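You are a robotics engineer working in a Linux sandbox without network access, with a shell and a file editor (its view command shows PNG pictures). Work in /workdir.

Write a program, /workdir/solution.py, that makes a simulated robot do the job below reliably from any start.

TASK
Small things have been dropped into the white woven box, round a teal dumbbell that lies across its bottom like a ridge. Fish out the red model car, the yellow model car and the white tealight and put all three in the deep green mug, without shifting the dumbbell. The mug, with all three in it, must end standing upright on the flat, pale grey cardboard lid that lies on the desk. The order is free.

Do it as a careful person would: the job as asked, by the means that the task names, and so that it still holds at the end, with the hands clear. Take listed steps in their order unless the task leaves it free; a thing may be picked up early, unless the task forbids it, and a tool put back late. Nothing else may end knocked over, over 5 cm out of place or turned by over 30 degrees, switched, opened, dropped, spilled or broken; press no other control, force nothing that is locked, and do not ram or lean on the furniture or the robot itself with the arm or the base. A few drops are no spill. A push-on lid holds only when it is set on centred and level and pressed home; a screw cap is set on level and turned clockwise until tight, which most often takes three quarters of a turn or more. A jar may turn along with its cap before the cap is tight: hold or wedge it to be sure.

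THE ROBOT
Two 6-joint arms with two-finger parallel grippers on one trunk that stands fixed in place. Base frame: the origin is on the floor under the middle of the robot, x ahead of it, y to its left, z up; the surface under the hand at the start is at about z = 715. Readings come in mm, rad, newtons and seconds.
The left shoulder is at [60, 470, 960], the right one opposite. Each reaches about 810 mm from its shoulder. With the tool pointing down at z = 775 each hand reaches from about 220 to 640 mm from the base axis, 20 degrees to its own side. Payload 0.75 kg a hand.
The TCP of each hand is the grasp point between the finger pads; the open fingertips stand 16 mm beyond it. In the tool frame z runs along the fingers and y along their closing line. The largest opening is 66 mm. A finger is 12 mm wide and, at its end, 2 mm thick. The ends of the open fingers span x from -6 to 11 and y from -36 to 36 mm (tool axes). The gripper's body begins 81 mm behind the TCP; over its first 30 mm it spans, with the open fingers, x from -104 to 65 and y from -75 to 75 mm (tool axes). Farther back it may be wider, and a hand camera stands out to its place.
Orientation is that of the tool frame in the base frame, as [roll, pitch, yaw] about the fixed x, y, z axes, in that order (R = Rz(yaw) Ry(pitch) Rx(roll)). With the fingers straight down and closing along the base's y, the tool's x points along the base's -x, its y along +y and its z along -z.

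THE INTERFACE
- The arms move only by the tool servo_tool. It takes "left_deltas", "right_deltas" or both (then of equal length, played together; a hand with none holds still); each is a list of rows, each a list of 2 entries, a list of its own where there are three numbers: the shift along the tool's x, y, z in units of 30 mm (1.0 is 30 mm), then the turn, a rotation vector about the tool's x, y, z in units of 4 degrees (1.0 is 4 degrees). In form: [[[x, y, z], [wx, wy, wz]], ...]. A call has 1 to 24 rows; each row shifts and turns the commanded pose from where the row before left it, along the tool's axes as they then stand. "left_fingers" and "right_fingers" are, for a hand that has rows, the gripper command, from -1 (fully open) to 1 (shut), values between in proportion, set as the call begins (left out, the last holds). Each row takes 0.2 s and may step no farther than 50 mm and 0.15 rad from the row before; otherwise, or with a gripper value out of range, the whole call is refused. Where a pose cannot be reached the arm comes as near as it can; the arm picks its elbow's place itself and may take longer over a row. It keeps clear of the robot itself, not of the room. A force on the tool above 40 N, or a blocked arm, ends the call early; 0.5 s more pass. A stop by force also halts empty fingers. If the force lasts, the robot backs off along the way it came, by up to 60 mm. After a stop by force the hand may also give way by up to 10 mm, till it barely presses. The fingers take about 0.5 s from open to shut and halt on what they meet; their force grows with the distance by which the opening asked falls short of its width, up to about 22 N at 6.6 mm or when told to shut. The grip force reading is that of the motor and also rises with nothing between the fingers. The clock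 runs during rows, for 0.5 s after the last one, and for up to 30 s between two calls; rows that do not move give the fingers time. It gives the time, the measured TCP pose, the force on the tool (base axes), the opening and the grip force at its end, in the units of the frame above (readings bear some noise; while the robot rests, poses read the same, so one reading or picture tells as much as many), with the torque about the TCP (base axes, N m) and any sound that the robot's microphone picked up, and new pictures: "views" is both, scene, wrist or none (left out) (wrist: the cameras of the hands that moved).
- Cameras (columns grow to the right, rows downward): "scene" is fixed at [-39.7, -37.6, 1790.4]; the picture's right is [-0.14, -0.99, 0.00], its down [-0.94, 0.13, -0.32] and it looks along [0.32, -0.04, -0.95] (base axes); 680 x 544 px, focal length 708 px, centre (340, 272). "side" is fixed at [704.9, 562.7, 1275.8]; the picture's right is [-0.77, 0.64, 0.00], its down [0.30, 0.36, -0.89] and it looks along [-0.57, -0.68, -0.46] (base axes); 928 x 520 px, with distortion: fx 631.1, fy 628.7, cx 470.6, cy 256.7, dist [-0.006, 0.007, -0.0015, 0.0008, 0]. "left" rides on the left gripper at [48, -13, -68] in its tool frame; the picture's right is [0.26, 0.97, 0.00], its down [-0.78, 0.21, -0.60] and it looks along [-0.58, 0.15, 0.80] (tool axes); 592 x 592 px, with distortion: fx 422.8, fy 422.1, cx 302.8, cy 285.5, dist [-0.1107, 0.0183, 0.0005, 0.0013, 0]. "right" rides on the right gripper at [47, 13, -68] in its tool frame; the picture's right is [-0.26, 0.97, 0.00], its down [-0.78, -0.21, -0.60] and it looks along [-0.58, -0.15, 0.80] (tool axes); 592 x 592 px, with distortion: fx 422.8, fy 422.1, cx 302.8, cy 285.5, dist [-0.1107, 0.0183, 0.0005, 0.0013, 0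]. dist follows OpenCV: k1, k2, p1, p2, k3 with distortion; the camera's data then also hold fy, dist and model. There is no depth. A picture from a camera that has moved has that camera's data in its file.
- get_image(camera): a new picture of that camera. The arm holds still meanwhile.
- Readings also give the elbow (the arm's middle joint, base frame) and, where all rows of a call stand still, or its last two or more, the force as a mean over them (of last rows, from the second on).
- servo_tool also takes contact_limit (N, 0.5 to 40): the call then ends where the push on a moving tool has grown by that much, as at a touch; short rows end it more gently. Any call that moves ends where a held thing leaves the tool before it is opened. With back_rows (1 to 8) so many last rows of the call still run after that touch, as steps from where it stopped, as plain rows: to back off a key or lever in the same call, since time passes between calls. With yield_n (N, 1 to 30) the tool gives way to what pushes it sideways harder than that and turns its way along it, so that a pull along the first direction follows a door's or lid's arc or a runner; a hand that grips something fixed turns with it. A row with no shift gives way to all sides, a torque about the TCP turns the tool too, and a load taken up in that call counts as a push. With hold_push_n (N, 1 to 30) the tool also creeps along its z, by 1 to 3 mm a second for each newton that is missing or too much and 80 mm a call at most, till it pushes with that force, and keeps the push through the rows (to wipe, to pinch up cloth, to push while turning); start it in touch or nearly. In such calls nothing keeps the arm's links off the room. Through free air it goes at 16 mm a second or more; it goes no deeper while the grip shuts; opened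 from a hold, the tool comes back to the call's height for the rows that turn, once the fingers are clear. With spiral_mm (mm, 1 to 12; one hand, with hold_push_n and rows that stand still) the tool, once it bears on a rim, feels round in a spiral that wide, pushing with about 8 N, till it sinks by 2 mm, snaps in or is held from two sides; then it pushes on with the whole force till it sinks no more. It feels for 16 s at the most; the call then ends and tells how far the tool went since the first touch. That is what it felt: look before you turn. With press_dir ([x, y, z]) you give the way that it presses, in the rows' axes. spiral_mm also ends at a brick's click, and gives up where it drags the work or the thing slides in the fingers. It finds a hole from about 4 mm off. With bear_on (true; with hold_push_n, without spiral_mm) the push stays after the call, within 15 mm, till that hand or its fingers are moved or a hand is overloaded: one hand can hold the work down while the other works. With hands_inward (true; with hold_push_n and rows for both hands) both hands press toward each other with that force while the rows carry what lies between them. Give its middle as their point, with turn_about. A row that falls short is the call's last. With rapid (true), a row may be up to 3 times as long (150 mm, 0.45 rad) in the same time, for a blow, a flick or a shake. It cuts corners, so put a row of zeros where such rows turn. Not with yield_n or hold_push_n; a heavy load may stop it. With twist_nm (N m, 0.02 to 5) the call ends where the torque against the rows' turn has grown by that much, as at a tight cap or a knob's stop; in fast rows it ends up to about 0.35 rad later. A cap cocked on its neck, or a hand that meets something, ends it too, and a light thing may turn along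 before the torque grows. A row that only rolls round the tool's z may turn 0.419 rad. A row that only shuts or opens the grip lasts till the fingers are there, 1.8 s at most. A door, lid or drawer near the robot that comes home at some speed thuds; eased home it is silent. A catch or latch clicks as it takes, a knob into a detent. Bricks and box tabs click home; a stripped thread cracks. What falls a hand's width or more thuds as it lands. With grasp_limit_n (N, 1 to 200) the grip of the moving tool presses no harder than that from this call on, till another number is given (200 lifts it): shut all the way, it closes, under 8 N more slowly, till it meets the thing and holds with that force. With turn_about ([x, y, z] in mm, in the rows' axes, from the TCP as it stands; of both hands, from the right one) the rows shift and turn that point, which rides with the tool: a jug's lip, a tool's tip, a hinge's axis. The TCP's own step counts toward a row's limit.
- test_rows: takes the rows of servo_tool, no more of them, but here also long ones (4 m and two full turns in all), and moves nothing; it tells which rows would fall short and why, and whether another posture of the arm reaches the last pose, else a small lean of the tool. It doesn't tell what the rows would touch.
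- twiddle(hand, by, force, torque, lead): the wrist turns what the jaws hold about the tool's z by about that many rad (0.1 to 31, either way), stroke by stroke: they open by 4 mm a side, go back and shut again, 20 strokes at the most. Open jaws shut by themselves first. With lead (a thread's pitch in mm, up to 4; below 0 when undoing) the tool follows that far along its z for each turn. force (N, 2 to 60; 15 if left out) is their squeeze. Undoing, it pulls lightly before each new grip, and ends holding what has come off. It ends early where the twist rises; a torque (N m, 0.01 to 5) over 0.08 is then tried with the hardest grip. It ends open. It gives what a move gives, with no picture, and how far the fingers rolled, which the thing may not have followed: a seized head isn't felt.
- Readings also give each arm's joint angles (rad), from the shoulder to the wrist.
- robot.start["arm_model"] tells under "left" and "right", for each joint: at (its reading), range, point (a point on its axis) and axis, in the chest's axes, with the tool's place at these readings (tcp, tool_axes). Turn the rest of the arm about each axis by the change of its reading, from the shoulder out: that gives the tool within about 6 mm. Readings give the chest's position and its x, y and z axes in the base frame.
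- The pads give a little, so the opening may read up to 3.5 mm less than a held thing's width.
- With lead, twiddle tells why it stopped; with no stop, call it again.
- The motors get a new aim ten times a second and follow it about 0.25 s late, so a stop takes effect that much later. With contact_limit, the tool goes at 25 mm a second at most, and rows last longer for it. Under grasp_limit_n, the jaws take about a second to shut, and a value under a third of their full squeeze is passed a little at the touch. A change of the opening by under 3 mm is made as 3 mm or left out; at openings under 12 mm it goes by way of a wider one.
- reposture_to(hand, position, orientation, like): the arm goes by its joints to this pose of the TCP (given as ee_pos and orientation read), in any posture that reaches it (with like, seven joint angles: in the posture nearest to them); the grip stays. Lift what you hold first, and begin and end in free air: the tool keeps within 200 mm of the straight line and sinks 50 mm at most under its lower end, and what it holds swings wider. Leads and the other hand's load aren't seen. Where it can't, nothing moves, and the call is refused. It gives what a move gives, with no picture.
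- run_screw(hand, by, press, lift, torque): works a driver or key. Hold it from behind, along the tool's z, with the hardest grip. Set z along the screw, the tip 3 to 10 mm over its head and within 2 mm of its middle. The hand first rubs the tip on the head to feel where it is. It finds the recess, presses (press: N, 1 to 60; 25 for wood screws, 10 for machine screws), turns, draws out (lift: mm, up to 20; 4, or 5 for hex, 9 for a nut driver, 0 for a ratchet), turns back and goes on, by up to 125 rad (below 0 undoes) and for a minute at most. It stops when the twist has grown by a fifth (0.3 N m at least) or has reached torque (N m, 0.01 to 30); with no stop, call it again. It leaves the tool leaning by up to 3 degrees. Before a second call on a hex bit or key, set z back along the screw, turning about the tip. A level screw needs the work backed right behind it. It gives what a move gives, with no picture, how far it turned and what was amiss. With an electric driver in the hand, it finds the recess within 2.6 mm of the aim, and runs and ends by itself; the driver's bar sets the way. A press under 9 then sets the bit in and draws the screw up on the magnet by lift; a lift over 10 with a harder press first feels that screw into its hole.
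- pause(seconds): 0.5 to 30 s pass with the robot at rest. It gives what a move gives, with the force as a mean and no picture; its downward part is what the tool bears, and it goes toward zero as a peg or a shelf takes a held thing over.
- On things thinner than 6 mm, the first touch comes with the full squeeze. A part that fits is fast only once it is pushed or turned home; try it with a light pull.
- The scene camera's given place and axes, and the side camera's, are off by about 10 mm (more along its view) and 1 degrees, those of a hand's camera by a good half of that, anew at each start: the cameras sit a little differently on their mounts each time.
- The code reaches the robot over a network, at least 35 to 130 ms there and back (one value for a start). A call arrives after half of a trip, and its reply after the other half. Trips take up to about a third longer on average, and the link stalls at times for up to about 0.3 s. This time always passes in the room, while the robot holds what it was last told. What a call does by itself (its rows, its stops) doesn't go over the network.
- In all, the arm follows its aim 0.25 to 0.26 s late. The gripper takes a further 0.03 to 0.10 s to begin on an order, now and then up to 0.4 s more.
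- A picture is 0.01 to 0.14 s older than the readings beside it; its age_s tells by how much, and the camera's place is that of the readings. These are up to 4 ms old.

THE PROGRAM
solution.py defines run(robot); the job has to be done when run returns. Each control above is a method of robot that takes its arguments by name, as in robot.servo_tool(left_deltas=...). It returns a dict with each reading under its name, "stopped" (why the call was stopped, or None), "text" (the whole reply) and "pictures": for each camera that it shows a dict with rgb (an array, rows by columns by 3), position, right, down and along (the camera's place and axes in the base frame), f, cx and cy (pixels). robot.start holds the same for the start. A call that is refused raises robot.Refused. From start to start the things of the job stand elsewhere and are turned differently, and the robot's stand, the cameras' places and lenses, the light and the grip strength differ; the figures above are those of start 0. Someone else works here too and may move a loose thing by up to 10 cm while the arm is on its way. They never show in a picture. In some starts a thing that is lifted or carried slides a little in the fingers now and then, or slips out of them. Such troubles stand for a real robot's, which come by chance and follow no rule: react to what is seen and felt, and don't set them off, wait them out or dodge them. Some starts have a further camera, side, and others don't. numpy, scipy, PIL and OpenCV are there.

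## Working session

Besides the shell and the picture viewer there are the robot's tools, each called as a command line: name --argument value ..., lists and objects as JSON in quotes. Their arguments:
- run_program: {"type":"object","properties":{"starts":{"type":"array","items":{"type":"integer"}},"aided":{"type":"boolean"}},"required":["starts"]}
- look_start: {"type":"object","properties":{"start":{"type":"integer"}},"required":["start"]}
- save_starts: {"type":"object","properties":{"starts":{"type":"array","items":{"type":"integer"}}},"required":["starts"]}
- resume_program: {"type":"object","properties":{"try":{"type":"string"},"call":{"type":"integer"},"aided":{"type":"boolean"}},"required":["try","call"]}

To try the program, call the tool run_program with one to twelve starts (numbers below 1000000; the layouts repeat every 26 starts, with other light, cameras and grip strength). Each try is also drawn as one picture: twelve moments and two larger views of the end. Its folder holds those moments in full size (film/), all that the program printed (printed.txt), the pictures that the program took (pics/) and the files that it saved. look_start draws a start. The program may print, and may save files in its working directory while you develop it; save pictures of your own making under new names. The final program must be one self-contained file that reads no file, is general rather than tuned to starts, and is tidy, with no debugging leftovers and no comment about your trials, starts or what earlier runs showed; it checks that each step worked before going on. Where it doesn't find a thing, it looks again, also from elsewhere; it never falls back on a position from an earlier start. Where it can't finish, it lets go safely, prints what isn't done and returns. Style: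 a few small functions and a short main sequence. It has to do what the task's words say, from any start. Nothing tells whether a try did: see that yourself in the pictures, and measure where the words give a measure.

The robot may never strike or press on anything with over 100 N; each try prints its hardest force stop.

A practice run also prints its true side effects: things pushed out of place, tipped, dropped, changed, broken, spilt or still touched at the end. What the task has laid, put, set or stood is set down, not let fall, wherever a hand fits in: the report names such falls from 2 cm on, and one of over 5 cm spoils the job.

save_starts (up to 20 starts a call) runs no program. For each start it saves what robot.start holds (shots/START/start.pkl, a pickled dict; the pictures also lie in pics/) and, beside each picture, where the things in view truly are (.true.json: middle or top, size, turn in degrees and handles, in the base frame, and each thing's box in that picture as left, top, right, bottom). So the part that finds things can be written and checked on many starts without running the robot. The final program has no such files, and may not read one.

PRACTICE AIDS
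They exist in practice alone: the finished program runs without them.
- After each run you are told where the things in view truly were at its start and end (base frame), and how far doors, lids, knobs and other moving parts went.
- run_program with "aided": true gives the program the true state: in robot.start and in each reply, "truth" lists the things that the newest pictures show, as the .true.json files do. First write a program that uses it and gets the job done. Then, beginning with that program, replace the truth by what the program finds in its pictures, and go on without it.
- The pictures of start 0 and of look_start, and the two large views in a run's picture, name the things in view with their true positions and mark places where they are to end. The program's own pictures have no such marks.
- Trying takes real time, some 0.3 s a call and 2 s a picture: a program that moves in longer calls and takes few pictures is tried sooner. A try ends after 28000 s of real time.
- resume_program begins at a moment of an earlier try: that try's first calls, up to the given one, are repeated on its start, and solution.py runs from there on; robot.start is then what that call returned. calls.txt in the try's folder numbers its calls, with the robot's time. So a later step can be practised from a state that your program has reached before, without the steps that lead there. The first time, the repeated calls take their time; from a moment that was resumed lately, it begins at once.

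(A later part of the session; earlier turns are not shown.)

run_program --starts '[40040,40041,40042,40043,40044,40045,40046,40047,40048,40049,40050,40051]'

```text
start 40040: the program ran to its end; ended at 451 s after 269 calls; force stops 0; side effects: none; picture: runs/047_start40040/film.png
truly, at the start (base frame, mm): model car middle [330.0, 230.0, 738.0], turned -90.0 degrees; mug middle [268.0, -151.0, 762.0], turned -110.0 degrees; model car middle [290.0, 70.0, 738.0], turned -90.0 degrees; tealight middle [370.0, 70.0, 731.0], turned -90.0 degrees; box lid middle [302.0, -384.0, 721.0], turned -11.0 degrees; dumbbell middle [330.0, 150.0, 756.0], turned 0.0 degrees; woven box middle [330.0, 150.0, 782.0], turned -90.0 degrees; model car rear wheels middle [290.0, 89.0, 729.0], turned to -0.0 degrees (shut 0.0, open 360.0); model car front wheels middle [290.0, 51.0, 729.0], turned to -0.0 degrees (shut 0.0, open 360.0); model car front wheels middle [330.0, 211.0, 729.0], turned to -0.0 degrees (shut 0.0, open 360.0); model car rear wheels middle [330.0, 249.0, 729.0], turned to -0.0 degrees (shut 0.0, open 360.0); timer dial middle [525.0, -15.0, 759.0], turned to 0.0 degrees (shut 0.0, open 270.0); start key middle [507.0, -95.0, 751.0], slid to -0.0 (shut 0.0, open 2.0); massage ball middle [560.0, 140.0, 752.0], turned -90.0 degrees; stretch timer middle [520.0, -50.0, 733.0], turned -90.0 degrees; massage ball middle [560.0, 220.0, 752.0], turned -90.0 degrees
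truly, at the end (base frame, mm): model car middle [304.0, -377.0, 812.0], turned 127.0 degrees; mug middle [298.0, -397.0, 775.0], turned -106.0 degrees; model car middle [303.0, -379.0, 790.0], turned 83.0 degrees; tealight middle [306.0, -366.0, 754.0], turned -9.0 degrees; box lid middle [302.0, -384.0, 721.0], turned -11.0 degrees; dumbbell middle [330.0, 150.0, 756.0], turned 0.0 degrees; model car rear wheels middle [315.0, -394.0, 807.0], turned to -103.8 degrees (shut 0.0, open 360.0); model car rear wheels middle [301.0, -399.0, 786.0], turned to 0.8 degrees (shut 0.0, open 360.0); model car front wheels middle [293.0, -365.0, 800.0], turned to 115.0 degrees (shut 0.0, open 360.0); model car front wheels middle [305.0, -363.0, 776.0], turned to 4.3 degrees (shut 0.0, open 360.0); left pedal middle [620.0, -638.0, 896.0], turned to -0.0 degrees (shut 0.0, open 360.0); dumbbell middle [580.0, 450.0, 741.0], turned -6.0 degrees; woven box middle [330.0, 150.0, 782.0], turned -90.0 degrees; dumbbell middle [590.0, 350.0, 741.0], turned 5.0 degrees; face cloth middle [611.0, -371.0, 718.0], its own corners [[456.0, -213.0, 718.0], [453.0, -515.0, 718.0], [757.0, -523.0, 718.0], [759.0, -221.0, 718.0]], 100% lying open; massage ball middle [560.0, 220.0, 752.0], turned -90.0 degrees
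truly, parts that move: model car rear wheels turns from 0 (shut) to 360 (open) degrees: -0 at the start, -0 to -0 on the way, 0 at the end; model car front wheels turns from 0 (shut) to 360 (open) degrees: -0 at the start, -0 to -0 on the way, 0 at the end; model car front wheels turns from 0 (shut) to 360 (open) degrees: -0 at the start, -0 to -0 on the way, 0 at the end; model car rear wheels turns from 0 (shut) to 360 (open) degrees: -0 at the start, -0 to -0 on the way, 0 at the end; timer dial turns from 0 (shut) to 270 (open) degrees: 0 at the start, 0 to 0 on the way, 0 at the end; start key slides from 0 (shut) to 2 (open) mm: -0 at the start, -0 to -0 on the way, -0 at the end; model car rear wheels turns from 0 (shut) to 360 (open) degrees: -0 at the start, -108 to 8.2 on the way, -103.8 at the end; model car front wheels turns from 0 (shut) to 360 (open) degrees: -0 at the start, -0 to 8.6 on the way, 8.6 at the end

start 40041: the program ran to its end; ended at 382 s after 213 calls; force stops 0; side effects: none; picture: runs/047_start40041/film.png
truly, at the start (base frame, mm): model car middle [330.0, 230.0, 738.0], turned -90.0 degrees; mug middle [300.0, -102.0, 762.0], turned 122.0 degrees; model car middle [290.0, 70.0, 738.0], turned -90.0 degrees; tealight middle [370.0, 70.0, 731.0], turned -90.0 degrees; box lid middle [274.0, -300.0, 721.0], turned 174.0 degrees; dumbbell middle [330.0, 150.0, 756.0], turned 0.0 degrees; woven box middle [330.0, 150.0, 782.0], turned -90.0 degrees; model car rear wheels middle [290.0, 89.0, 729.0], turned to -0.0 degrees (shut 0.0, open 360.0); model car front wheels middle [290.0, 51.0, 729.0], turned to -0.0 degrees (shut 0.0, open 360.0); model car front wheels middle [330.0, 211.0, 729.0], turned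 to -0.0 degrees (shut 0.0, open 360.0); start key middle [507.0, -95.0, 751.0], slid to -0.0 (shut 0.0, open 2.0); model car rear wheels middle [330.0, 249.0, 729.0], turned to -0.0 degrees (shut 0.0, open 360.0); timer dial middle [524.0, -16.0, 759.0], turned to 0.0 degrees (shut 0.0, open 270.0); massage ball middle [560.0, 140.0, 752.0], turned -90.0 degrees; stretch timer middle [520.0, -50.0, 733.0], turned -90.0 degrees; massage ball middle [560.0, 220.0, 752.0], turned -90.0 degrees
truly, at the end (base frame, mm): model car middle [271.0, -303.0, 804.0], turned -5.0 degrees; mug middle [263.0, -289.0, 775.0], turned 122.0 degrees; model car middle [261.0, -297.0, 767.0], turned 149.0 degrees; tealight middle [286.0, -310.0, 754.0], turned 160.0 degrees; box lid middle [274.0, -300.0, 721.0], turned 174.0 degrees; dumbbell middle [330.0, 150.0, 756.0], turned 0.0 degrees; model car front wheels middle [291.0, -306.0, 800.0], turned to -12.7 degrees (shut 0.0, open 360.0); model car rear wheels middle [255.0, -302.0, 791.0], turned to -307.9 degrees (shut 0.0, open 360.0); model car rear wheels middle [276.0, -306.0, 778.0], turned to -1.1 degrees (shut 0.0, open 360.0); model car front wheels middle [259.0, -296.0, 746.0], turned to -2.8 degrees (shut 0.0, open 360.0); left pedal middle [620.0, -638.0, 896.0], turned to -0.0 degrees (shut 0.0, open 360.0); dumbbell middle [580.0, 450.0, 741.0], turned -6.0 degrees; woven box middle [330.0, 150.0, 782.0], turned -90.0 degrees; dumbbell middle [590.0, 350.0, 741.0], turned 5.0 degrees; face cloth middle [611.0, -371.0, 718.0], its own corners [[456.0, -213.0, 718.0], [453.0, -515.0, 718.0], [757.0, -523.0, 718.0], [759.0, -221.0, 718.0]], 100% lying open; massage ball middle [560.0, 220.0, 752.0], turned -90.0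 degrees
truly, parts that move: model car rear wheels turns from 0 (shut) to 360 (open) degrees: -0 at the start, -0 to -0 on the way, 0 at the end; model car front wheels turns from 0 (shut) to 360 (open) degrees: -0 at the start, -0 to -0 on the way, 0 at the end; model car front wheels turns from 0 (shut) to 360 (open) degrees: -0 at the start, -0 to -0 on the way, 0 at the end; start key slides from 0 (shut) to 2 (open) mm: -0 at the start, -0 to -0 on the way, -0 at the end; model car rear wheels turns from 0 (shut) to 360 (open) degrees: -0 at the start, -0 to -0 on the way, 0 at the end; timer dial turns from 0 (shut) to 270 (open) degrees: 0 at the start, 0 to 0 on the way, 0 at the end; model car rear wheels turns from 0 (shut) to 360 (open) degrees: -0 at the start, -4.9 to 3.7 on the way, 3.7 at the end; model car front wheels turns from 0 (shut) to 360 (open) degrees: -0 at the start, -0.3 to -0 on the way, -0.3 at the end

start 40042: the program ran to its end; ended at 355 s after 221 calls; force stops 0; side effects: none; picture: runs/047_start40042/film.png
truly, at the start (base frame, mm): model car middle [380.0, 230.0, 738.0], turned -90.0 degrees; mug middle [355.0, -79.0, 762.0], turned 150.0 degrees; model car middle [340.0, 70.0, 738.0], turned -90.0 degrees; tealight middle [420.0, 70.0, 731.0], turned -90.0 degrees; box lid middle [385.0, -249.0, 721.0], turned 88.0 degrees; dumbbell middle [380.0, 150.0, 756.0], turned 0.0 degrees; woven box middle [380.0, 150.0, 782.0], turned -90.0 degrees; model car rear wheels middle [340.0, 89.0, 729.0], turned to -0.0 degrees (shut 0.0, open 360.0); model car front wheels middle [340.0, 51.0, 729.0], turned to -0.0 degrees (shut 0.0, open 360.0); start key middle [557.0, -95.0, 751.0], slid to -0.0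 (shut 0.0, open 2.0); model car front wheels middle [380.0, 211.0, 729.0], turned to -0.0 degrees (shut 0.0, open 360.0); timer dial middle [574.0, -16.0, 759.0], turned to 0.0 degrees (shut 0.0, open 270.0); model car rear wheels middle [380.0, 249.0, 729.0], turned to -0.0 degrees (shut 0.0, open 360.0); stretch timer middle [570.0, -50.0, 733.0], turned -90.0 degrees; hourglass middle [685.0, -155.0, 777.0], turned -90.0 degrees
truly, at the end (base frame, mm): model car middle [382.0, -248.0, 793.0], turned -15.0 degrees; mug middle [370.0, -243.0, 775.0], turned 150.0 degrees; model car middle [381.0, -256.0, 764.0], turned 168.0 degrees; tealight middle [398.0, -245.0, 743.0], turned -79.0 degrees; box lid middle [385.0, -249.0, 721.0], turned 88.0 degrees; dumbbell middle [380.0, 150.0, 756.0], turned 0.0 degrees; model car front wheels middle [402.0, -255.0, 795.0], turned to 2.8 degrees (shut 0.0, open 360.0); model car rear wheels middle [370.0, -246.0, 776.0], turned to -1.2 degrees (shut 0.0, open 360.0); model car rear wheels middle [402.0, -257.0, 766.0], turned to 4.8 degrees (shut 0.0, open 360.0); model car front wheels middle [369.0, -251.0, 747.0], turned to 234.4 degrees (shut 0.0, open 360.0); woven box middle [380.0, 150.0, 782.0], turned -90.0 degrees; left pedal middle [670.0, -638.0, 896.0], turned to -0.0 degrees (shut 0.0, open 360.0); dumbbell middle [630.0, 450.0, 741.0], turned -6.0 degrees; dumbbell middle [640.0, 350.0, 741.0], turned 5.0 degrees
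truly, parts that move: model car rear wheels turns from 0 (shut) to 360 (open) degrees: -0 at the start, -0.1 to -0 on the way, -0.1 at the end; model car front wheels turns from 0 (shut) to 360 (open) degrees: -0 at the start, -0.1 to -0 on the way, -0.1 at the end; start key slides from 0 (shut) to 2 (open) mm: -0 at the start, -0 to -0 on the way, -0 at the end; model car front wheels turns from 0 (shut) to 360 (open) degrees: -0 at the start, -0.1 to -0 on the way, -0.1 at the end; timer dial turns from 0 (shut) to 270 (open) degrees: 0 at the start, 0 to 0 on the way, 0 at the end; model car rear wheels turns from 0 (shut) to 360 (open) degrees: -0 at the start, -0.1 to -0 on the way, -0.1 at the end; model car rear wheels turns from 0 (shut) to 360 (open) degrees: -0 at the start, -0.1 to 4.6 on the way, 4.6 at the end; model car front wheels turns from 0 (shut) to 360 (open) degrees: -0 at the start, -4.7 to 234.1 on the way, 2.8 at the end

start 40043: the program ran to its end; ended at 637 s after 361 calls; force stops 0; side effects: none; picture: runs/047_start40043/film.png
truly, at the start (base frame, mm): model car middle [380.0, 230.0, 738.0], turned -90.0 degrees; mug middle [369.0, -99.0, 762.0], turned 173.0 degrees; model car middle [340.0, 70.0, 738.0], turned -90.0 degrees; tealight middle [420.0, 70.0, 731.0], turned -90.0 degrees; box lid middle [374.0, -371.0, 721.0], turned 103.0 degrees; dumbbell middle [380.0, 150.0, 756.0], turned 0.0 degrees; woven box middle [380.0, 150.0, 782.0], turned -90.0 degrees; model car front wheels middle [340.0, 51.0, 729.0], turned to -0.0 degrees (shut 0.0, open 360.0); model car rear wheels middle [340.0, 89.0, 729.0], turned to -0.0 degrees (shut 0.0, open 360.0); model car front wheels middle [380.0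, 211.0, 729.0], turned to -0.0 degrees (shut 0.0, open 360.0); model car rear wheels middle [380.0, 249.0, 729.0], turned to -0.0 degrees (shut 0.0, open 360.0); start key middle [557.0, -95.0, 751.0], slid to -0.0 (shut 0.0, open 2.0); timer dial middle [574.0, -16.0, 759.0], turned to 0.0 degrees (shut 0.0, open 270.0); stretch timer middle [570.0, -50.0, 733.0], turned -90.0 degrees
truly, at the end (base frame, mm): model car middle [376.0, -367.0, 802.0], turned 135.0 degrees; mug middle [356.0, -373.0, 775.0], turned -179.0 degrees; model car middle [369.0, -375.0, 777.0], turned 136.0 degrees; tealight middle [388.0, -370.0, 754.0], turned -29.0 degrees; box lid middle [374.0, -371.0, 721.0], turned 103.0 degrees; dumbbell middle [380.0, 150.0, 756.0], turned 0.0 degrees; model car rear wheels middle [389.0, -384.0, 801.0], turned to 38.1 degrees (shut 0.0, open 360.0); model car front wheels middle [363.0, -359.0, 788.0], turned to 197.0 degrees (shut 0.0, open 360.0); model car rear wheels middle [387.0, -384.0, 778.0], turned to -4.9 degrees (shut 0.0, open 360.0); model car front wheels middle [362.0, -360.0, 764.0], turned to 302.1 degrees (shut 0.0, open 360.0); woven box middle [380.0, 150.0, 782.0], turned -90.0 degrees; left pedal middle [670.0, -638.0, 896.0], turned to -0.0 degrees (shut 0.0, open 360.0)
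truly, parts that move: model car front wheels turns from 0 (shut) to 360 (open) degrees: -0 at the start, -0 to -0 on the way, 0 at the end; model car rear wheels turns from 0 (shut) to 360 (open) degrees: -0 at the start, -0 to -0 on the way, 0 at the end; model car front wheels turns from 0 (shut) to 360 (open) degrees: -0 at the start, -0 to -0 on the way, -0 at the end; model car rear wheels turns from 0 (shut) to 360 (open) degrees: -0 at the start, -0 to -0 on the way, -0 at the end; start key slides from 0 (shut) to 2 (open) mm: -0 at the start, -0 to -0 on the way, -0 at the end; timer dial turns from 0 (shut) to 270 (open) degrees: 0 at the start, 0 to 0 on the way, 0 at the end; model car rear wheels turns from 0 (shut) to 360 (open) degrees: -0 at the start, -148.1 to 42.8 on the way, 42.8 at the end; model car front wheels turns from 0 (shut) to 360 (open) degrees: -0 at the start, -0 to 196.7 on the way, 196.7 at the end

start 40044: the program ran to its end; ended at 377 s after 214 calls; force stops 0; side effects: none; picture: runs/047_start40044/film.png
truly, at the start (base frame, mm): model car middle [380.0, 230.0, 738.0], turned -90.0 degrees; mug middle [320.0, -162.0, 762.0], turned -91.0 degrees; model car middle [340.0, 70.0, 738.0], turned -90.0 degrees; tealight middle [420.0, 70.0, 731.0], turned -90.0 degrees; box lid middle [364.0, -353.0, 721.0], turned 94.0 degrees; dumbbell middle [380.0, 150.0, 756.0], turned 0.0 degrees; woven box middle [380.0, 150.0, 782.0], turned -90.0 degrees; model car rear wheels middle [340.0, 89.0, 729.0], turned to -0.0 degrees (shut 0.0, open 360.0); model car front wheels middle [340.0, 51.0, 729.0], turned to -0.0 degrees (shut 0.0, open 360.0); model car front wheels middle [380.0, 211.0, 729.0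], turned to -0.0 degrees (shut 0.0, open 360.0); start key middle [557.0, -95.0, 751.0], slid to -0.0 (shut 0.0, open 2.0); model car rear wheels middle [380.0, 249.0, 729.0], turned to -0.0 degrees (shut 0.0, open 360.0); timer dial middle [575.0, -15.0, 759.0], turned to 0.0 degrees (shut 0.0, open 270.0); stretch timer middle [570.0, -50.0, 733.0], turned -90.0 degrees
truly, at the end (base frame, mm): model car middle [368.0, -354.0, 790.0], turned -79.0 degrees; mug middle [371.0, -373.0, 775.0], turned -81.0 degrees; model car middle [368.0, -354.0, 765.0], turned 90.0 degrees; tealight middle [366.0, -370.0, 743.0], turned 157.0 degrees; box lid middle [364.0, -353.0, 721.0], turned 94.0 degrees; dumbbell middle [380.0, 150.0, 756.0], turned 0.0 degrees; model car front wheels middle [371.0, -374.0, 786.0], turned to 2.7 degrees (shut 0.0, open 360.0); model car rear wheels middle [369.0, -375.0, 764.0], turned to 4.5 degrees (shut 0.0, open 360.0); model car rear wheels middle [365.0, -338.0, 776.0], turned to -159.0 degrees (shut 0.0, open 360.0); model car front wheels middle [368.0, -340.0, 749.0], turned to 107.9 degrees (shut 0.0, open 360.0); woven box middle [380.0, 150.0, 782.0], turned -90.0 degrees; left pedal middle [670.0, -638.0, 896.0], turned to -0.0 degrees (shut 0.0, open 360.0)
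truly, parts that move: model car rear wheels turns from 0 (shut) to 360 (open) degrees: -0 at the start, -0 to -0 on the way, 0 at the end; model car front wheels turns from 0 (shut) to 360 (open) degrees: -0 at the start, -0 to -0 on the way, 0 at the end; model car front wheels turns from 0 (shut) to 360 (open) degrees: -0 at the start, -0 to -0 on the way, 0 at the end; start key slides from 0 (shut) to 2 (open) mm: -0 at the start, -0 to -0 on the way, -0 at the end; model car rear wheels turns from 0 (shut) to 360 (open) degrees: -0 at the start, -0 to -0 on the way, 0 at the end; timer dial turns from 0 (shut) to 270 (open) degrees: 0 at the start, 0 to 0 on the way, 0 at the end; model car rear wheels turns from 0 (shut) to 360 (open) degrees: -0 at the start, -139.5 to 11.5 on the way, -139.5 at the end; model car front wheels turns from 0 (shut) to 360 (open) degrees: -0 at the start, -0 to 4.9 on the way, 2.1 at the end

start 40045: the program ran to its end; ended at 381 s after 242 calls; force stops 0; side effects: none; picture: runs/047_start40045/film.png
truly, at the start (base frame, mm): model car middle [430.0, 280.0, 738.0], turned -90.0 degrees; mug middle [377.0, -32.0, 762.0], turned -62.0 degrees; model car middle [390.0, 120.0, 738.0], turned -90.0 degrees; tealight middle [470.0, 120.0, 731.0], turned -90.0 degrees; box lid middle [412.0, -284.0, 721.0], turned 154.0 degrees; dumbbell middle [430.0, 200.0, 756.0], turned 0.0 degrees; woven box middle [430.0, 200.0, 782.0], turned -90.0 degrees; model car rear wheels middle [390.0, 139.0, 729.0], turned to -0.0 degrees (shut 0.0, open 360.0); model car front wheels middle [390.0, 101.0, 729.0], turned to -0.0 degrees (shut 0.0, open 360.0); model car front wheels middle [430.0, 261.0, 729.0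], turned to -0.0 degrees (shut 0.0, open 360.0); model car rear wheels middle [430.0, 299.0, 729.0], turned to -0.0 degrees (shut 0.0, open 360.0); start key middle [607.0, -45.0, 751.0], slid to -0.0 (shut 0.0, open 2.0); timer dial middle [625.0, 35.0, 759.0], turned to 0.0 degrees (shut 0.0, open 270.0); stretch timer middle [620.0, 0.0, 733.0], turned -90.0 degrees; massage ball middle [660.0, 190.0, 752.0], turned -90.0 degrees; massage ball middle [660.0, 270.0, 752.0], turned -90.0 degrees
truly, at the end (base frame, mm): model car middle [416.0, -284.0, 807.0], turned 19.0 degrees; mug middle [420.0, -301.0, 775.0], turned -67.0 degrees; model car middle [413.0, -284.0, 765.0], turned -144.0 degrees; tealight middle [408.0, -285.0, 743.0], turned -108.0 degrees; box lid middle [412.0, -284.0, 721.0], turned 154.0 degrees; dumbbell middle [430.0, 200.0, 756.0], turned 0.0 degrees; model car front wheels middle [435.0, -278.0, 815.0], turned to -7.2 degrees (shut 0.0, open 360.0); model car rear wheels middle [411.0, -286.0, 787.0], turned to 0.6 degrees (shut 0.0, open 360.0); model car front wheels middle [397.0, -296.0, 758.0], turned to 331.4 degrees (shut 0.0, open 360.0); model car rear wheels middle [428.0, -273.0, 754.0], turned to 271.8 degrees (shut 0.0, open 360.0); woven box middle [430.0, 200.0, 782.0], turned -90.0 degrees
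truly, parts that move: model car rear wheels turns from 0 (shut) to 360 (open) degrees: -0 at the start, -0 to -0 on the way, 0 at the end; model car front wheels turns from 0 (shut) to 360 (open) degrees: -0 at the start, -0 to -0 on the way, 0 at the end; model car front wheels turns from 0 (shut) to 360 (open) degrees: -0 at the start, -0 to 4 on the way, 4 at the end; model car rear wheels turns from 0 (shut) to 360 (open) degrees: -0 at the start, -0 to 0.6 on the way, 0.6 at the end; start key slides from 0 (shut) to 2 (open) mm: -0 at the start, -0 to -0 on the way, -0 at the end; timer dial turns from 0 (shut) to 270 (open) degrees: 0 at the start, 0 to 0 on the way, 0 at the end; model car front wheels turns from 0 (shut) to 360 (open) degrees: -0 at the start, -7.4 to -0 on the way, -7.4 at the end; left pedal turns from 0 (shut) to 360 (open) degrees: -0 at the start, -0 to -0 on the way, -0 at the end

start 40046: the program ran to its end; ended at 1095 s after 544 calls; force stops 0; side effects: none; picture: runs/047_start40046/film.png
truly, at the start (base frame, mm): model car middle [380.0, 180.0, 738.0], turned -90.0 degrees; mug middle [296.0, -134.0, 762.0], turned -68.0 degrees; model car middle [340.0, 20.0, 738.0], turned -90.0 degrees; tealight middle [420.0, 20.0, 731.0], turned -90.0 degrees; box lid middle [347.0, -413.0, 721.0], turned 90.0 degrees; dumbbell middle [380.0, 100.0, 756.0], turned 0.0 degrees; woven box middle [380.0, 100.0, 782.0], turned -90.0 degrees; model car rear wheels middle [340.0, 39.0, 729.0], turned to -0.0 degrees (shut 0.0, open 360.0); model car front wheels middle [380.0, 161.0, 729.0], turned to -0.0 degrees (shut 0.0, open 360.0); model car front wheels middle [340.0, 1.0, 729.0], turned to -0.0 degrees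 (shut 0.0, open 360.0); model car rear wheels middle [380.0, 199.0, 729.0], turned to -0.0 degrees (shut 0.0, open 360.0); massage ball middle [610.0, 90.0, 752.0], turned -90.0 degrees; timer dial middle [575.0, -65.0, 759.0], turned to 0.0 degrees (shut 0.0, open 270.0); massage ball middle [610.0, 170.0, 752.0], turned -90.0 degrees; ball tray middle [610.0, 130.0, 730.0], turned -90.0 degrees; stretch timer middle [570.0, -100.0, 733.0], turned -90.0 degrees
truly, at the end (base frame, mm): model car middle [344.0, -417.0, 763.0], turned 4.0 degrees; mug middle [352.0, -425.0, 775.0], turned -60.0 degrees; model car middle [339.0, -389.0, 768.0], turned -113.0 degrees; tealight middle [330.0, -414.0, 793.0], turned -157.0 degrees; box lid middle [347.0, -413.0, 721.0], turned 90.0 degrees; dumbbell middle [383.0, 98.0, 756.0], turned 0.0 degrees; model car rear wheels middle [341.0, -397.0, 787.0], turned to -313.3 degrees (shut 0.0, open 360.0); model car front wheels middle [360.0, -407.0, 773.0], turned to -42.1 degrees (shut 0.0, open 360.0); model car front wheels middle [340.0, -398.0, 749.0], turned to -76.8 degrees (shut 0.0, open 360.0); dumbbell middle [630.0, 400.0, 741.0], turned -6.0 degrees; left pedal middle [670.0, -688.0, 896.0], turned to -0.0 degrees (shut 0.0, open 360.0); woven box middle [383.0, 98.0, 782.0], turned -90.0 degrees
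truly, parts that move: model car rear wheels turns from 0 (shut) to 360 (open) degrees: -0 at the start, -0 to -0 on the way, 0 at the end; model car front wheels turns from 0 (shut) to 360 (open) degrees: -0 at the start, -0 to -0 on the way, 0 at the end; model car front wheels turns from 0 (shut) to 360 (open) degrees: -0 at the start, -0 to -0 on the way, 0 at the end; model car rear wheels turns from 0 (shut) to 360 (open) degrees: -0 at the start, -0 to -0 on the way, 0 at the end; timer dial turns from 0 (shut) to 270 (open) degrees: 0 at the start, 0 to 0 on the way, 0 at the end; model car rear wheels turns from 0 (shut) to 360 (open) degrees: -0 at the start, -397.3 to 6.4 on the way, -313.3 at the end; model car front wheels turns from 0 (shut) to 360 (open) degrees: -0 at the start, -30 to -0 on the way, -26.7 at the end; start key slides from 0 (shut) to 2 (open) mm: -0 at the start, -0 to -0 on the way, -0 at the end

start 40047: the program ran to its end; ended at 386 s after 227 calls; force stops 0; side effects: none; picture: runs/047_start40047/film.png
truly, at the start (base frame, mm): model car middle [380.0, 180.0, 738.0], turned -90.0 degrees; mug middle [396.0, -146.0, 762.0], turned 39.0 degrees; model car middle [340.0, 20.0, 738.0], turned -90.0 degrees; tealight middle [420.0, 20.0, 731.0], turned -90.0 degrees; box lid middle [358.0, -377.0, 721.0], turned -145.0 degrees; dumbbell middle [380.0, 100.0, 756.0], turned 0.0 degrees; woven box middle [380.0, 100.0, 782.0], turned -90.0 degrees; model car rear wheels middle [340.0, 39.0, 729.0], turned to -0.0 degrees (shut 0.0, open 360.0); model car front wheels middle [340.0, 1.0, 729.0], turned to -0.0 degrees (shut 0.0, open 360.0); model car front wheels middle [380.0, 161.0, 729.0],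 turned to -0.0 degrees (shut 0.0, open 360.0); model car rear wheels middle [380.0, 199.0, 729.0], turned to -0.0 degrees (shut 0.0, open 360.0); timer dial middle [574.0, -66.0, 759.0], turned to 0.0 degrees (shut 0.0, open 270.0); massage ball middle [610.0, 90.0, 752.0], turned -90.0 degrees; start key middle [557.0, -145.0, 751.0], slid to -0.0 (shut 0.0, open 2.0); stretch timer middle [570.0, -100.0, 733.0], turned -90.0 degrees; massage ball middle [610.0, 170.0, 752.0], turned -90.0 degrees
truly, at the end (base frame, mm): model car middle [361.0, -376.0, 801.0], turned -14.0 degrees; mug middle [374.0, -364.0, 775.0], turned 38.0 degrees; model car middle [359.0, -375.0, 763.0], turned -41.0 degrees; tealight middle [361.0, -368.0, 743.0], turned 129.0 degrees; box lid middle [358.0, -377.0, 721.0], turned -145.0 degrees; dumbbell middle [380.0, 100.0, 756.0], turned 0.0 degrees; model car front wheels middle [381.0, -381.0, 806.0], turned to 8.4 degrees (shut 0.0, open 360.0); model car rear wheels middle [352.0, -373.0, 783.0], turned to 0.5 degrees (shut 0.0, open 360.0); model car front wheels middle [374.0, -388.0, 772.0], turned to 10.7 degrees (shut 0.0, open 360.0); model car rear wheels middle [345.0, -363.0, 772.0], turned to -145.8 degrees (shut 0.0, open 360.0); dumbbell middle [630.0, 400.0, 741.0], turned -6.0 degrees; left pedal middle [670.0, -688.0, 896.0], turned to -0.0 degrees (shut 0.0, open 360.0)
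truly, parts that move: model car rear wheels turns from 0 (shut) to 360 (open) degrees: -0 at the start, -0 to -0 on the way, -0 at the end; model car front wheels turns from 0 (shut) to 360 (open) degrees: -0 at the start, -0 to -0 on the way, -0 at the end; model car front wheels turns from 0 (shut) to 360 (open) degrees: -0 at the start, -0 to -0 on the way, -0 at the end; model car rear wheels turns from 0 (shut) to 360 (open) degrees: -0 at the start, -0.4 to -0 on the way, -0.4 at the end; timer dial turns from 0 (shut) to 270 (open) degrees: 0 at the start, 0 to 0 on the way, 0 at the end; start key slides from 0 (shut) to 2 (open) mm: -0 at the start, -0 to -0 on the way, -0 at the end; model car rear wheels turns from 0 (shut) to 360 (open) degrees: -0 at the start, -0 to -0 on the way, -0 at the end; model car front wheels turns from 0 (shut) to 360 (open) degrees: -0 at the start, -5.3 to -0 on the way, -5.3 at the end

start 40048: the program ran to its end; ended at 377 s after 227 calls; force stops 0; side effects: none; picture: runs/047_start40048/film.png
truly, at the start (base frame, mm): model car middle [430.0, 230.0, 738.0], turned -90.0 degrees; mug middle [349.0, -132.0, 762.0], turned -76.0 degrees; model car middle [390.0, 70.0, 738.0], turned -90.0 degrees; tealight middle [470.0, 70.0, 731.0], turned -90.0 degrees; box lid middle [413.0, -311.0, 721.0], turned 85.0 degrees; dumbbell middle [430.0, 150.0, 756.0], turned 0.0 degrees; woven box middle [430.0, 150.0, 782.0], turned -90.0 degrees; model car rear wheels middle [390.0, 89.0, 729.0], turned to -0.0 degrees (shut 0.0, open 360.0); model car front wheels middle [390.0, 51.0, 729.0], turned to -0.0 degrees (shut 0.0, open 360.0); model car front wheels middle [430.0, 211.0, 729.0],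 turned to -0.0 degrees (shut 0.0, open 360.0); timer dial middle [624.0, -16.0, 759.0], turned to 0.0 degrees (shut 0.0, open 270.0); start key middle [607.0, -95.0, 751.0], slid to -0.0 (shut 0.0, open 2.0); massage ball middle [660.0, 140.0, 752.0], turned -90.0 degrees; stretch timer middle [620.0, -50.0, 733.0], turned -90.0 degrees; massage ball middle [660.0, 220.0, 752.0], turned -90.0 degrees; ball tray middle [660.0, 180.0, 730.0], turned -90.0 degrees
truly, at the end (base frame, mm): model car middle [411.0, -309.0, 788.0], turned -79.0 degrees; mug middle [416.0, -327.0, 775.0], turned -77.0 degrees; model car middle [411.0, -309.0, 764.0], turned 131.0 degrees; tealight middle [413.0, -324.0, 743.0], turned -30.0 degrees; box lid middle [413.0, -311.0, 721.0], turned 85.0 degrees; dumbbell middle [430.0, 150.0, 756.0], turned 0.0 degrees; model car front wheels middle [415.0, -329.0, 784.0], turned to -5.9 degrees (shut 0.0, open 360.0); model car rear wheels middle [424.0, -325.0, 760.0], turned to 244.5 degrees (shut 0.0, open 360.0); model car rear wheels middle [408.0, -293.0, 775.0], turned to -76.8 degrees (shut 0.0, open 360.0); woven box middle [430.0, 150.0, 782.0], turned -90.0 degrees
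truly, parts that move: model car rear wheels turns from 0 (shut) to 360 (open) degrees: -0 at the start, -28.8 to 244.7 on the way, -28.8 at the end; model car front wheels turns from 0 (shut) to 360 (open) degrees: -0 at the start, -0.2 to -0 on the way, -0.2 at the end; model car front wheels turns from 0 (shut) to 360 (open) degrees: -0 at the start, -0.1 to -0 on the way, -0.1 at the end; timer dial turns from 0 (shut) to 270 (open) degrees: 0 at the start, 0 to 0 on the way, 0 at the end; start key slides from 0 (shut) to 2 (open) mm: -0 at the start, -0 to -0 on the way, -0 at the end; model car front wheels turns from 0 (shut) to 360 (open) degrees: -0 at the start, -6.7 to -0 on the way, -5.9 at the end; model car rear wheels turns from 0 (shut) to 360 (open) degrees: -0 at the start, -0.1 to -0 on the way, -0.1 at the end; model car rear wheels turns from 0 (shut) to 360 (open) degrees: -0 at the start, -0.2 to -0 on the way, -0.2 at the end

start 40049: the program ran to its end; ended at 358 s after 217 calls; force stops 0; side effects: none; picture: runs/047_start40049/film.png
truly, at the start (base frame, mm): model car middle [380.0, 280.0, 738.0], turned -90.0 degrees; mug middle [410.0, -52.0, 762.0], turned -65.0 degrees; model car middle [340.0, 120.0, 738.0], turned -90.0 degrees; tealight middle [420.0, 120.0, 731.0], turned -90.0 degrees; box lid middle [369.0, -302.0, 721.0], turned -27.0 degrees; dumbbell middle [380.0, 200.0, 756.0], turned 0.0 degrees; woven box middle [380.0, 200.0, 782.0], turned -90.0 degrees; model car front wheels middle [380.0, 261.0, 729.0], turned to -0.0 degrees (shut 0.0, open 360.0); model car rear wheels middle [340.0, 139.0, 729.0], turned to -0.0 degrees (shut 0.0, open 360.0); model car rear wheels middle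 [380.0, 299.0, 729.0], turned to -0.0 degrees (shut 0.0, open 360.0); model car front wheels middle [340.0, 101.0, 729.0], turned to -0.0 degrees (shut 0.0, open 360.0); massage ball middle [610.0, 190.0, 752.0], turned -90.0 degrees; start key middle [557.0, -45.0, 751.0], slid to -0.0 (shut 0.0, open 2.0); massage ball middle [610.0, 270.0, 752.0], turned -90.0 degrees; timer dial middle [575.0, 34.0, 759.0], turned to 0.0 degrees (shut 0.0, open 270.0); ball tray middle [610.0, 230.0, 730.0], turned -90.0 degrees
truly, at the end (base frame, mm): model car middle [366.0, -301.0, 797.0], turned -2.0 degrees; mug middle [375.0, -317.0, 775.0], turned -63.0 degrees; model car middle [365.0, -302.0, 772.0], turned 172.0 degrees; tealight middle [364.0, -294.0, 743.0], turned -92.0 degrees; box lid middle [369.0, -302.0, 721.0], turned -27.0 degrees; dumbbell middle [380.0, 200.0, 756.0], turned 0.0 degrees; model car rear wheels middle [349.0, -301.0, 784.0], turned to -59.0 degrees (shut 0.0, open 360.0); model car front wheels middle [386.0, -302.0, 793.0], turned to 0.8 degrees (shut 0.0, open 360.0); model car rear wheels middle [386.0, -304.0, 770.0], turned to 4.9 degrees (shut 0.0, open 360.0); model car front wheels middle [351.0, -299.0, 757.0], turned to 15.5 degrees (shut 0.0, open 360.0); woven box middle [380.0, 200.0, 782.0], turned -90.0 degrees; left pedal middle [670.0, -588.0, 896.0], turned to -0.0 degrees (shut 0.0, open 360.0); dumbbell middle [630.0, 500.0, 741.0], turned -6.0 degrees; dumbbell middle [640.0, 400.0, 741.0], turned 5.0 degrees; massage ball middle [610.0, 270.0, 752.0], turned -90.0 degrees
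truly, parts that move: model car front wheels turns from 0 (shut) to 360 (open) degrees: -0 at the start, -0 to -0 on the way, 0 at the end; model car rear wheels turns from 0 (shut) to 360 (open) degrees: -0 at the start, -0 to -0 on the way, 0 at the end; model car rear wheels turns from 0 (shut) to 360 (open) degrees: -0 at the start, -0 to -0 on the way, 0 at the end; model car front wheels turns from 0 (shut) to 360 (open) degrees: -0 at the start, -0 to -0 on the way, 0 at the end; start key slides from 0 (shut) to 2 (open) mm: -0 at the start, -0 to -0 on the way, -0 at the end; timer dial turns from 0 (shut) to 270 (open) degrees: 0 at the start, 0 to 0 on the way, 0 at the end; model car front wheels turns from 0 (shut) to 360 (open) degrees: -0 at the start, -0 to 0.8 on the way, 0.8 at the end; left pedal turns from 0 (shut) to 360 (open) degrees: -0 at the start, -0 to -0 on the way, -0 at the end

start 40050: the program ran to its end; ended at 426 s after 256 calls; force stops 0; side effects: index box lid was pushed out of place; picture: runs/047_start40050/film.png
truly, at the start (base frame, mm): model car middle [380.0, 230.0, 738.0], turned -90.0 degrees; mug middle [306.0, -180.0, 762.0], turned -86.0 degrees; model car middle [340.0, 70.0, 738.0], turned -90.0 degrees; tealight middle [420.0, 70.0, 731.0], turned -90.0 degrees; box lid middle [335.0, -391.0, 721.0], turned -75.0 degrees; dumbbell middle [380.0, 150.0, 756.0], turned 0.0 degrees; woven box middle [380.0, 150.0, 782.0], turned -90.0 degrees; model car front wheels middle [340.0, 51.0, 729.0], turned to -0.0 degrees (shut 0.0, open 360.0); model car rear wheels middle [340.0, 89.0, 729.0], turned to -0.0 degrees (shut 0.0, open 360.0); model car front wheels middle [380.0, 211.0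, 729.0], turned to -0.0 degrees (shut 0.0, open 360.0); model car rear wheels middle [380.0, 249.0, 729.0], turned to -0.0 degrees (shut 0.0, open 360.0); timer dial middle [574.0, -16.0, 759.0], turned to 0.0 degrees (shut 0.0, open 270.0); start key middle [557.0, -95.0, 751.0], slid to -0.0 (shut 0.0, open 2.0); stretch timer middle [570.0, -50.0, 733.0], turned -90.0 degrees; massage ball middle [610.0, 140.0, 752.0], turned -90.0 degrees; massage ball middle [610.0, 220.0, 752.0], turned -90.0 degrees
truly, at the end (base frame, mm): model car middle [358.0, -454.0, 800.0], turned -45.0 degrees; mug middle [356.0, -471.0, 775.0], turned -96.0 degrees; model car middle [359.0, -453.0, 763.0], turned -72.0 degrees; tealight middle [369.0, -461.0, 743.0], turned -114.0 degrees; box lid middle [358.0, -455.0, 721.0], turned -78.0 degrees; dumbbell middle [382.0, 149.0, 756.0], turned 0.0 degrees; model car front wheels middle [373.0, -469.0, 805.0], turned to -11.1 degrees (shut 0.0, open 360.0); model car rear wheels middle [352.0, -447.0, 782.0], turned to 0.6 degrees (shut 0.0, open 360.0); model car front wheels middle [364.0, -471.0, 774.0], turned to 5.4 degrees (shut 0.0, open 360.0); model car rear wheels middle [352.0, -435.0, 771.0], turned to -338.8 degrees (shut 0.0, open 360.0); woven box middle [382.0, 149.0, 782.0], turned -90.0 degrees; left pedal middle [670.0, -638.0, 896.0], turned to -0.0 degrees (shut 0.0, open 360.0); dumbbell middle [640.0, 350.0, 741.0], turned 5.0 degrees
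truly, parts that move: model car front wheels turns from 0 (shut) to 360 (open) degrees: -0 at the start, -0 to -0 on the way, -0 at the end; model car rear wheels turns from 0 (shut) to 360 (open) degrees: -0 at the start, -0 to -0 on the way, -0 at the end; model car front wheels turns from 0 (shut) to 360 (open) degrees: -0 at the start, -0 to -0 on the way, 0 at the end; model car rear wheels turns from 0 (shut) to 360 (open) degrees: -0 at the start, -0 to -0 on the way, 0 at the end; timer dial turns from 0 (shut) to 270 (open) degrees: 0 at the start, 0 to 0 on the way, 0 at the end; start key slides from 0 (shut) to 2 (open) mm: -0 at the start, -0 to -0 on the way, -0 at the end; model car rear wheels turns from 0 (shut) to 360 (open) degrees: -0 at the start, -158 to 2.5 on the way, 0.6 at the end; model car front wheels turns from 0 (shut) to 360 (open) degrees: -0 at the start, -0.1 to -0 on the way, -0.1 at the end

start 40051: the program ran to its end; ended at 400 s after 246 calls; force stops 0; side effects: none; picture: runs/047_start40051/film.png
truly, at the start (base frame, mm): model car middle [380.0, 180.0, 738.0], turned -90.0 degrees; mug middle [326.0, -141.0, 762.0], turned -120.0 degrees; model car middle [340.0, 20.0, 738.0], turned -90.0 degrees; tealight middle [420.0, 20.0, 731.0], turned -90.0 degrees; box lid middle [354.0, -328.0, 721.0], turned 90.0 degrees; dumbbell middle [380.0, 100.0, 756.0], turned 0.0 degrees; woven box middle [380.0, 100.0, 782.0], turned -90.0 degrees; model car rear wheels middle [340.0, 39.0, 729.0], turned to -0.0 degrees (shut 0.0, open 360.0); model car front wheels middle [380.0, 161.0, 729.0], turned to -0.0 degrees (shut 0.0, open 360.0); model car front wheels middle [340.0, 1.0, 729.0], turned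 to -0.0 degrees (shut 0.0, open 360.0); model car rear wheels middle [380.0, 199.0, 729.0], turned to -0.0 degrees (shut 0.0, open 360.0); start key middle [557.0, -145.0, 751.0], slid to -0.0 (shut 0.0, open 2.0); massage ball middle [610.0, 90.0, 752.0], turned -90.0 degrees; timer dial middle [574.0, -66.0, 759.0], turned to 0.0 degrees (shut 0.0, open 270.0); stretch timer middle [570.0, -100.0, 733.0], turned -90.0 degrees; massage ball middle [610.0, 170.0, 752.0], turned -90.0 degrees
truly, at the end (base frame, mm): model car middle [358.0, -324.0, 793.0], turned -34.0 degrees; mug middle [352.0, -342.0, 775.0], turned -117.0 degrees; model car middle [356.0, -325.0, 765.0], turned 121.0 degrees; tealight middle [373.0, -331.0, 743.0], turned -93.0 degrees; box lid middle [354.0, -328.0, 721.0], turned 90.0 degrees; dumbbell middle [380.0, 100.0, 756.0], turned 0.0 degrees; model car front wheels middle [376.0, -335.0, 792.0], turned to 226.4 degrees (shut 0.0, open 360.0); model car rear wheels middle [368.0, -342.0, 766.0], turned to 15.5 degrees (shut 0.0, open 360.0); model car front wheels middle [351.0, -313.0, 748.0], turned to 754.5 degrees (shut 0.0, open 360.0); dumbbell middle [630.0, 400.0, 741.0], turned -6.0 degrees; left pedal middle [670.0, -688.0, 896.0], turned to -0.0 degrees (shut 0.0, open 360.0); woven box middle [380.0, 100.0, 782.0], turned -90.0 degrees
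truly, parts that move: model car rear wheels turns from 0 (shut) to 360 (open) degrees: -0 at the start, -0 to -0 on the way, 0 at the end; model car front wheels turns from 0 (shut) to 360 (open) degrees: -0 at the start, -0 to -0 on the way, 0 at the end; model car front wheels turns from 0 (shut) to 360 (open) degrees: -0 at the start, -0 to -0 on the way, 0 at the end; model car rear wheels turns from 0 (shut) to 360 (open) degrees: -0 at the start, -0 to -0 on the way, 0 at the end; start key slides from 0 (shut) to 2 (open) mm: -0 at the start, -0 to -0 on the way, -0 at the end; timer dial turns from 0 (shut) to 270 (open) degrees: 0 at the start, 0 to 0 on the way, 0 at the end; model car rear wheels turns from 0 (shut) to 360 (open) degrees: -0 at the start, -5.9 to 15.5 on the way, 15.5 at the end; model car front wheels turns from 0 (shut) to 360 (open) degrees: -0 at the start, -0 to 226.3 on the way, 226.3 at the end
```

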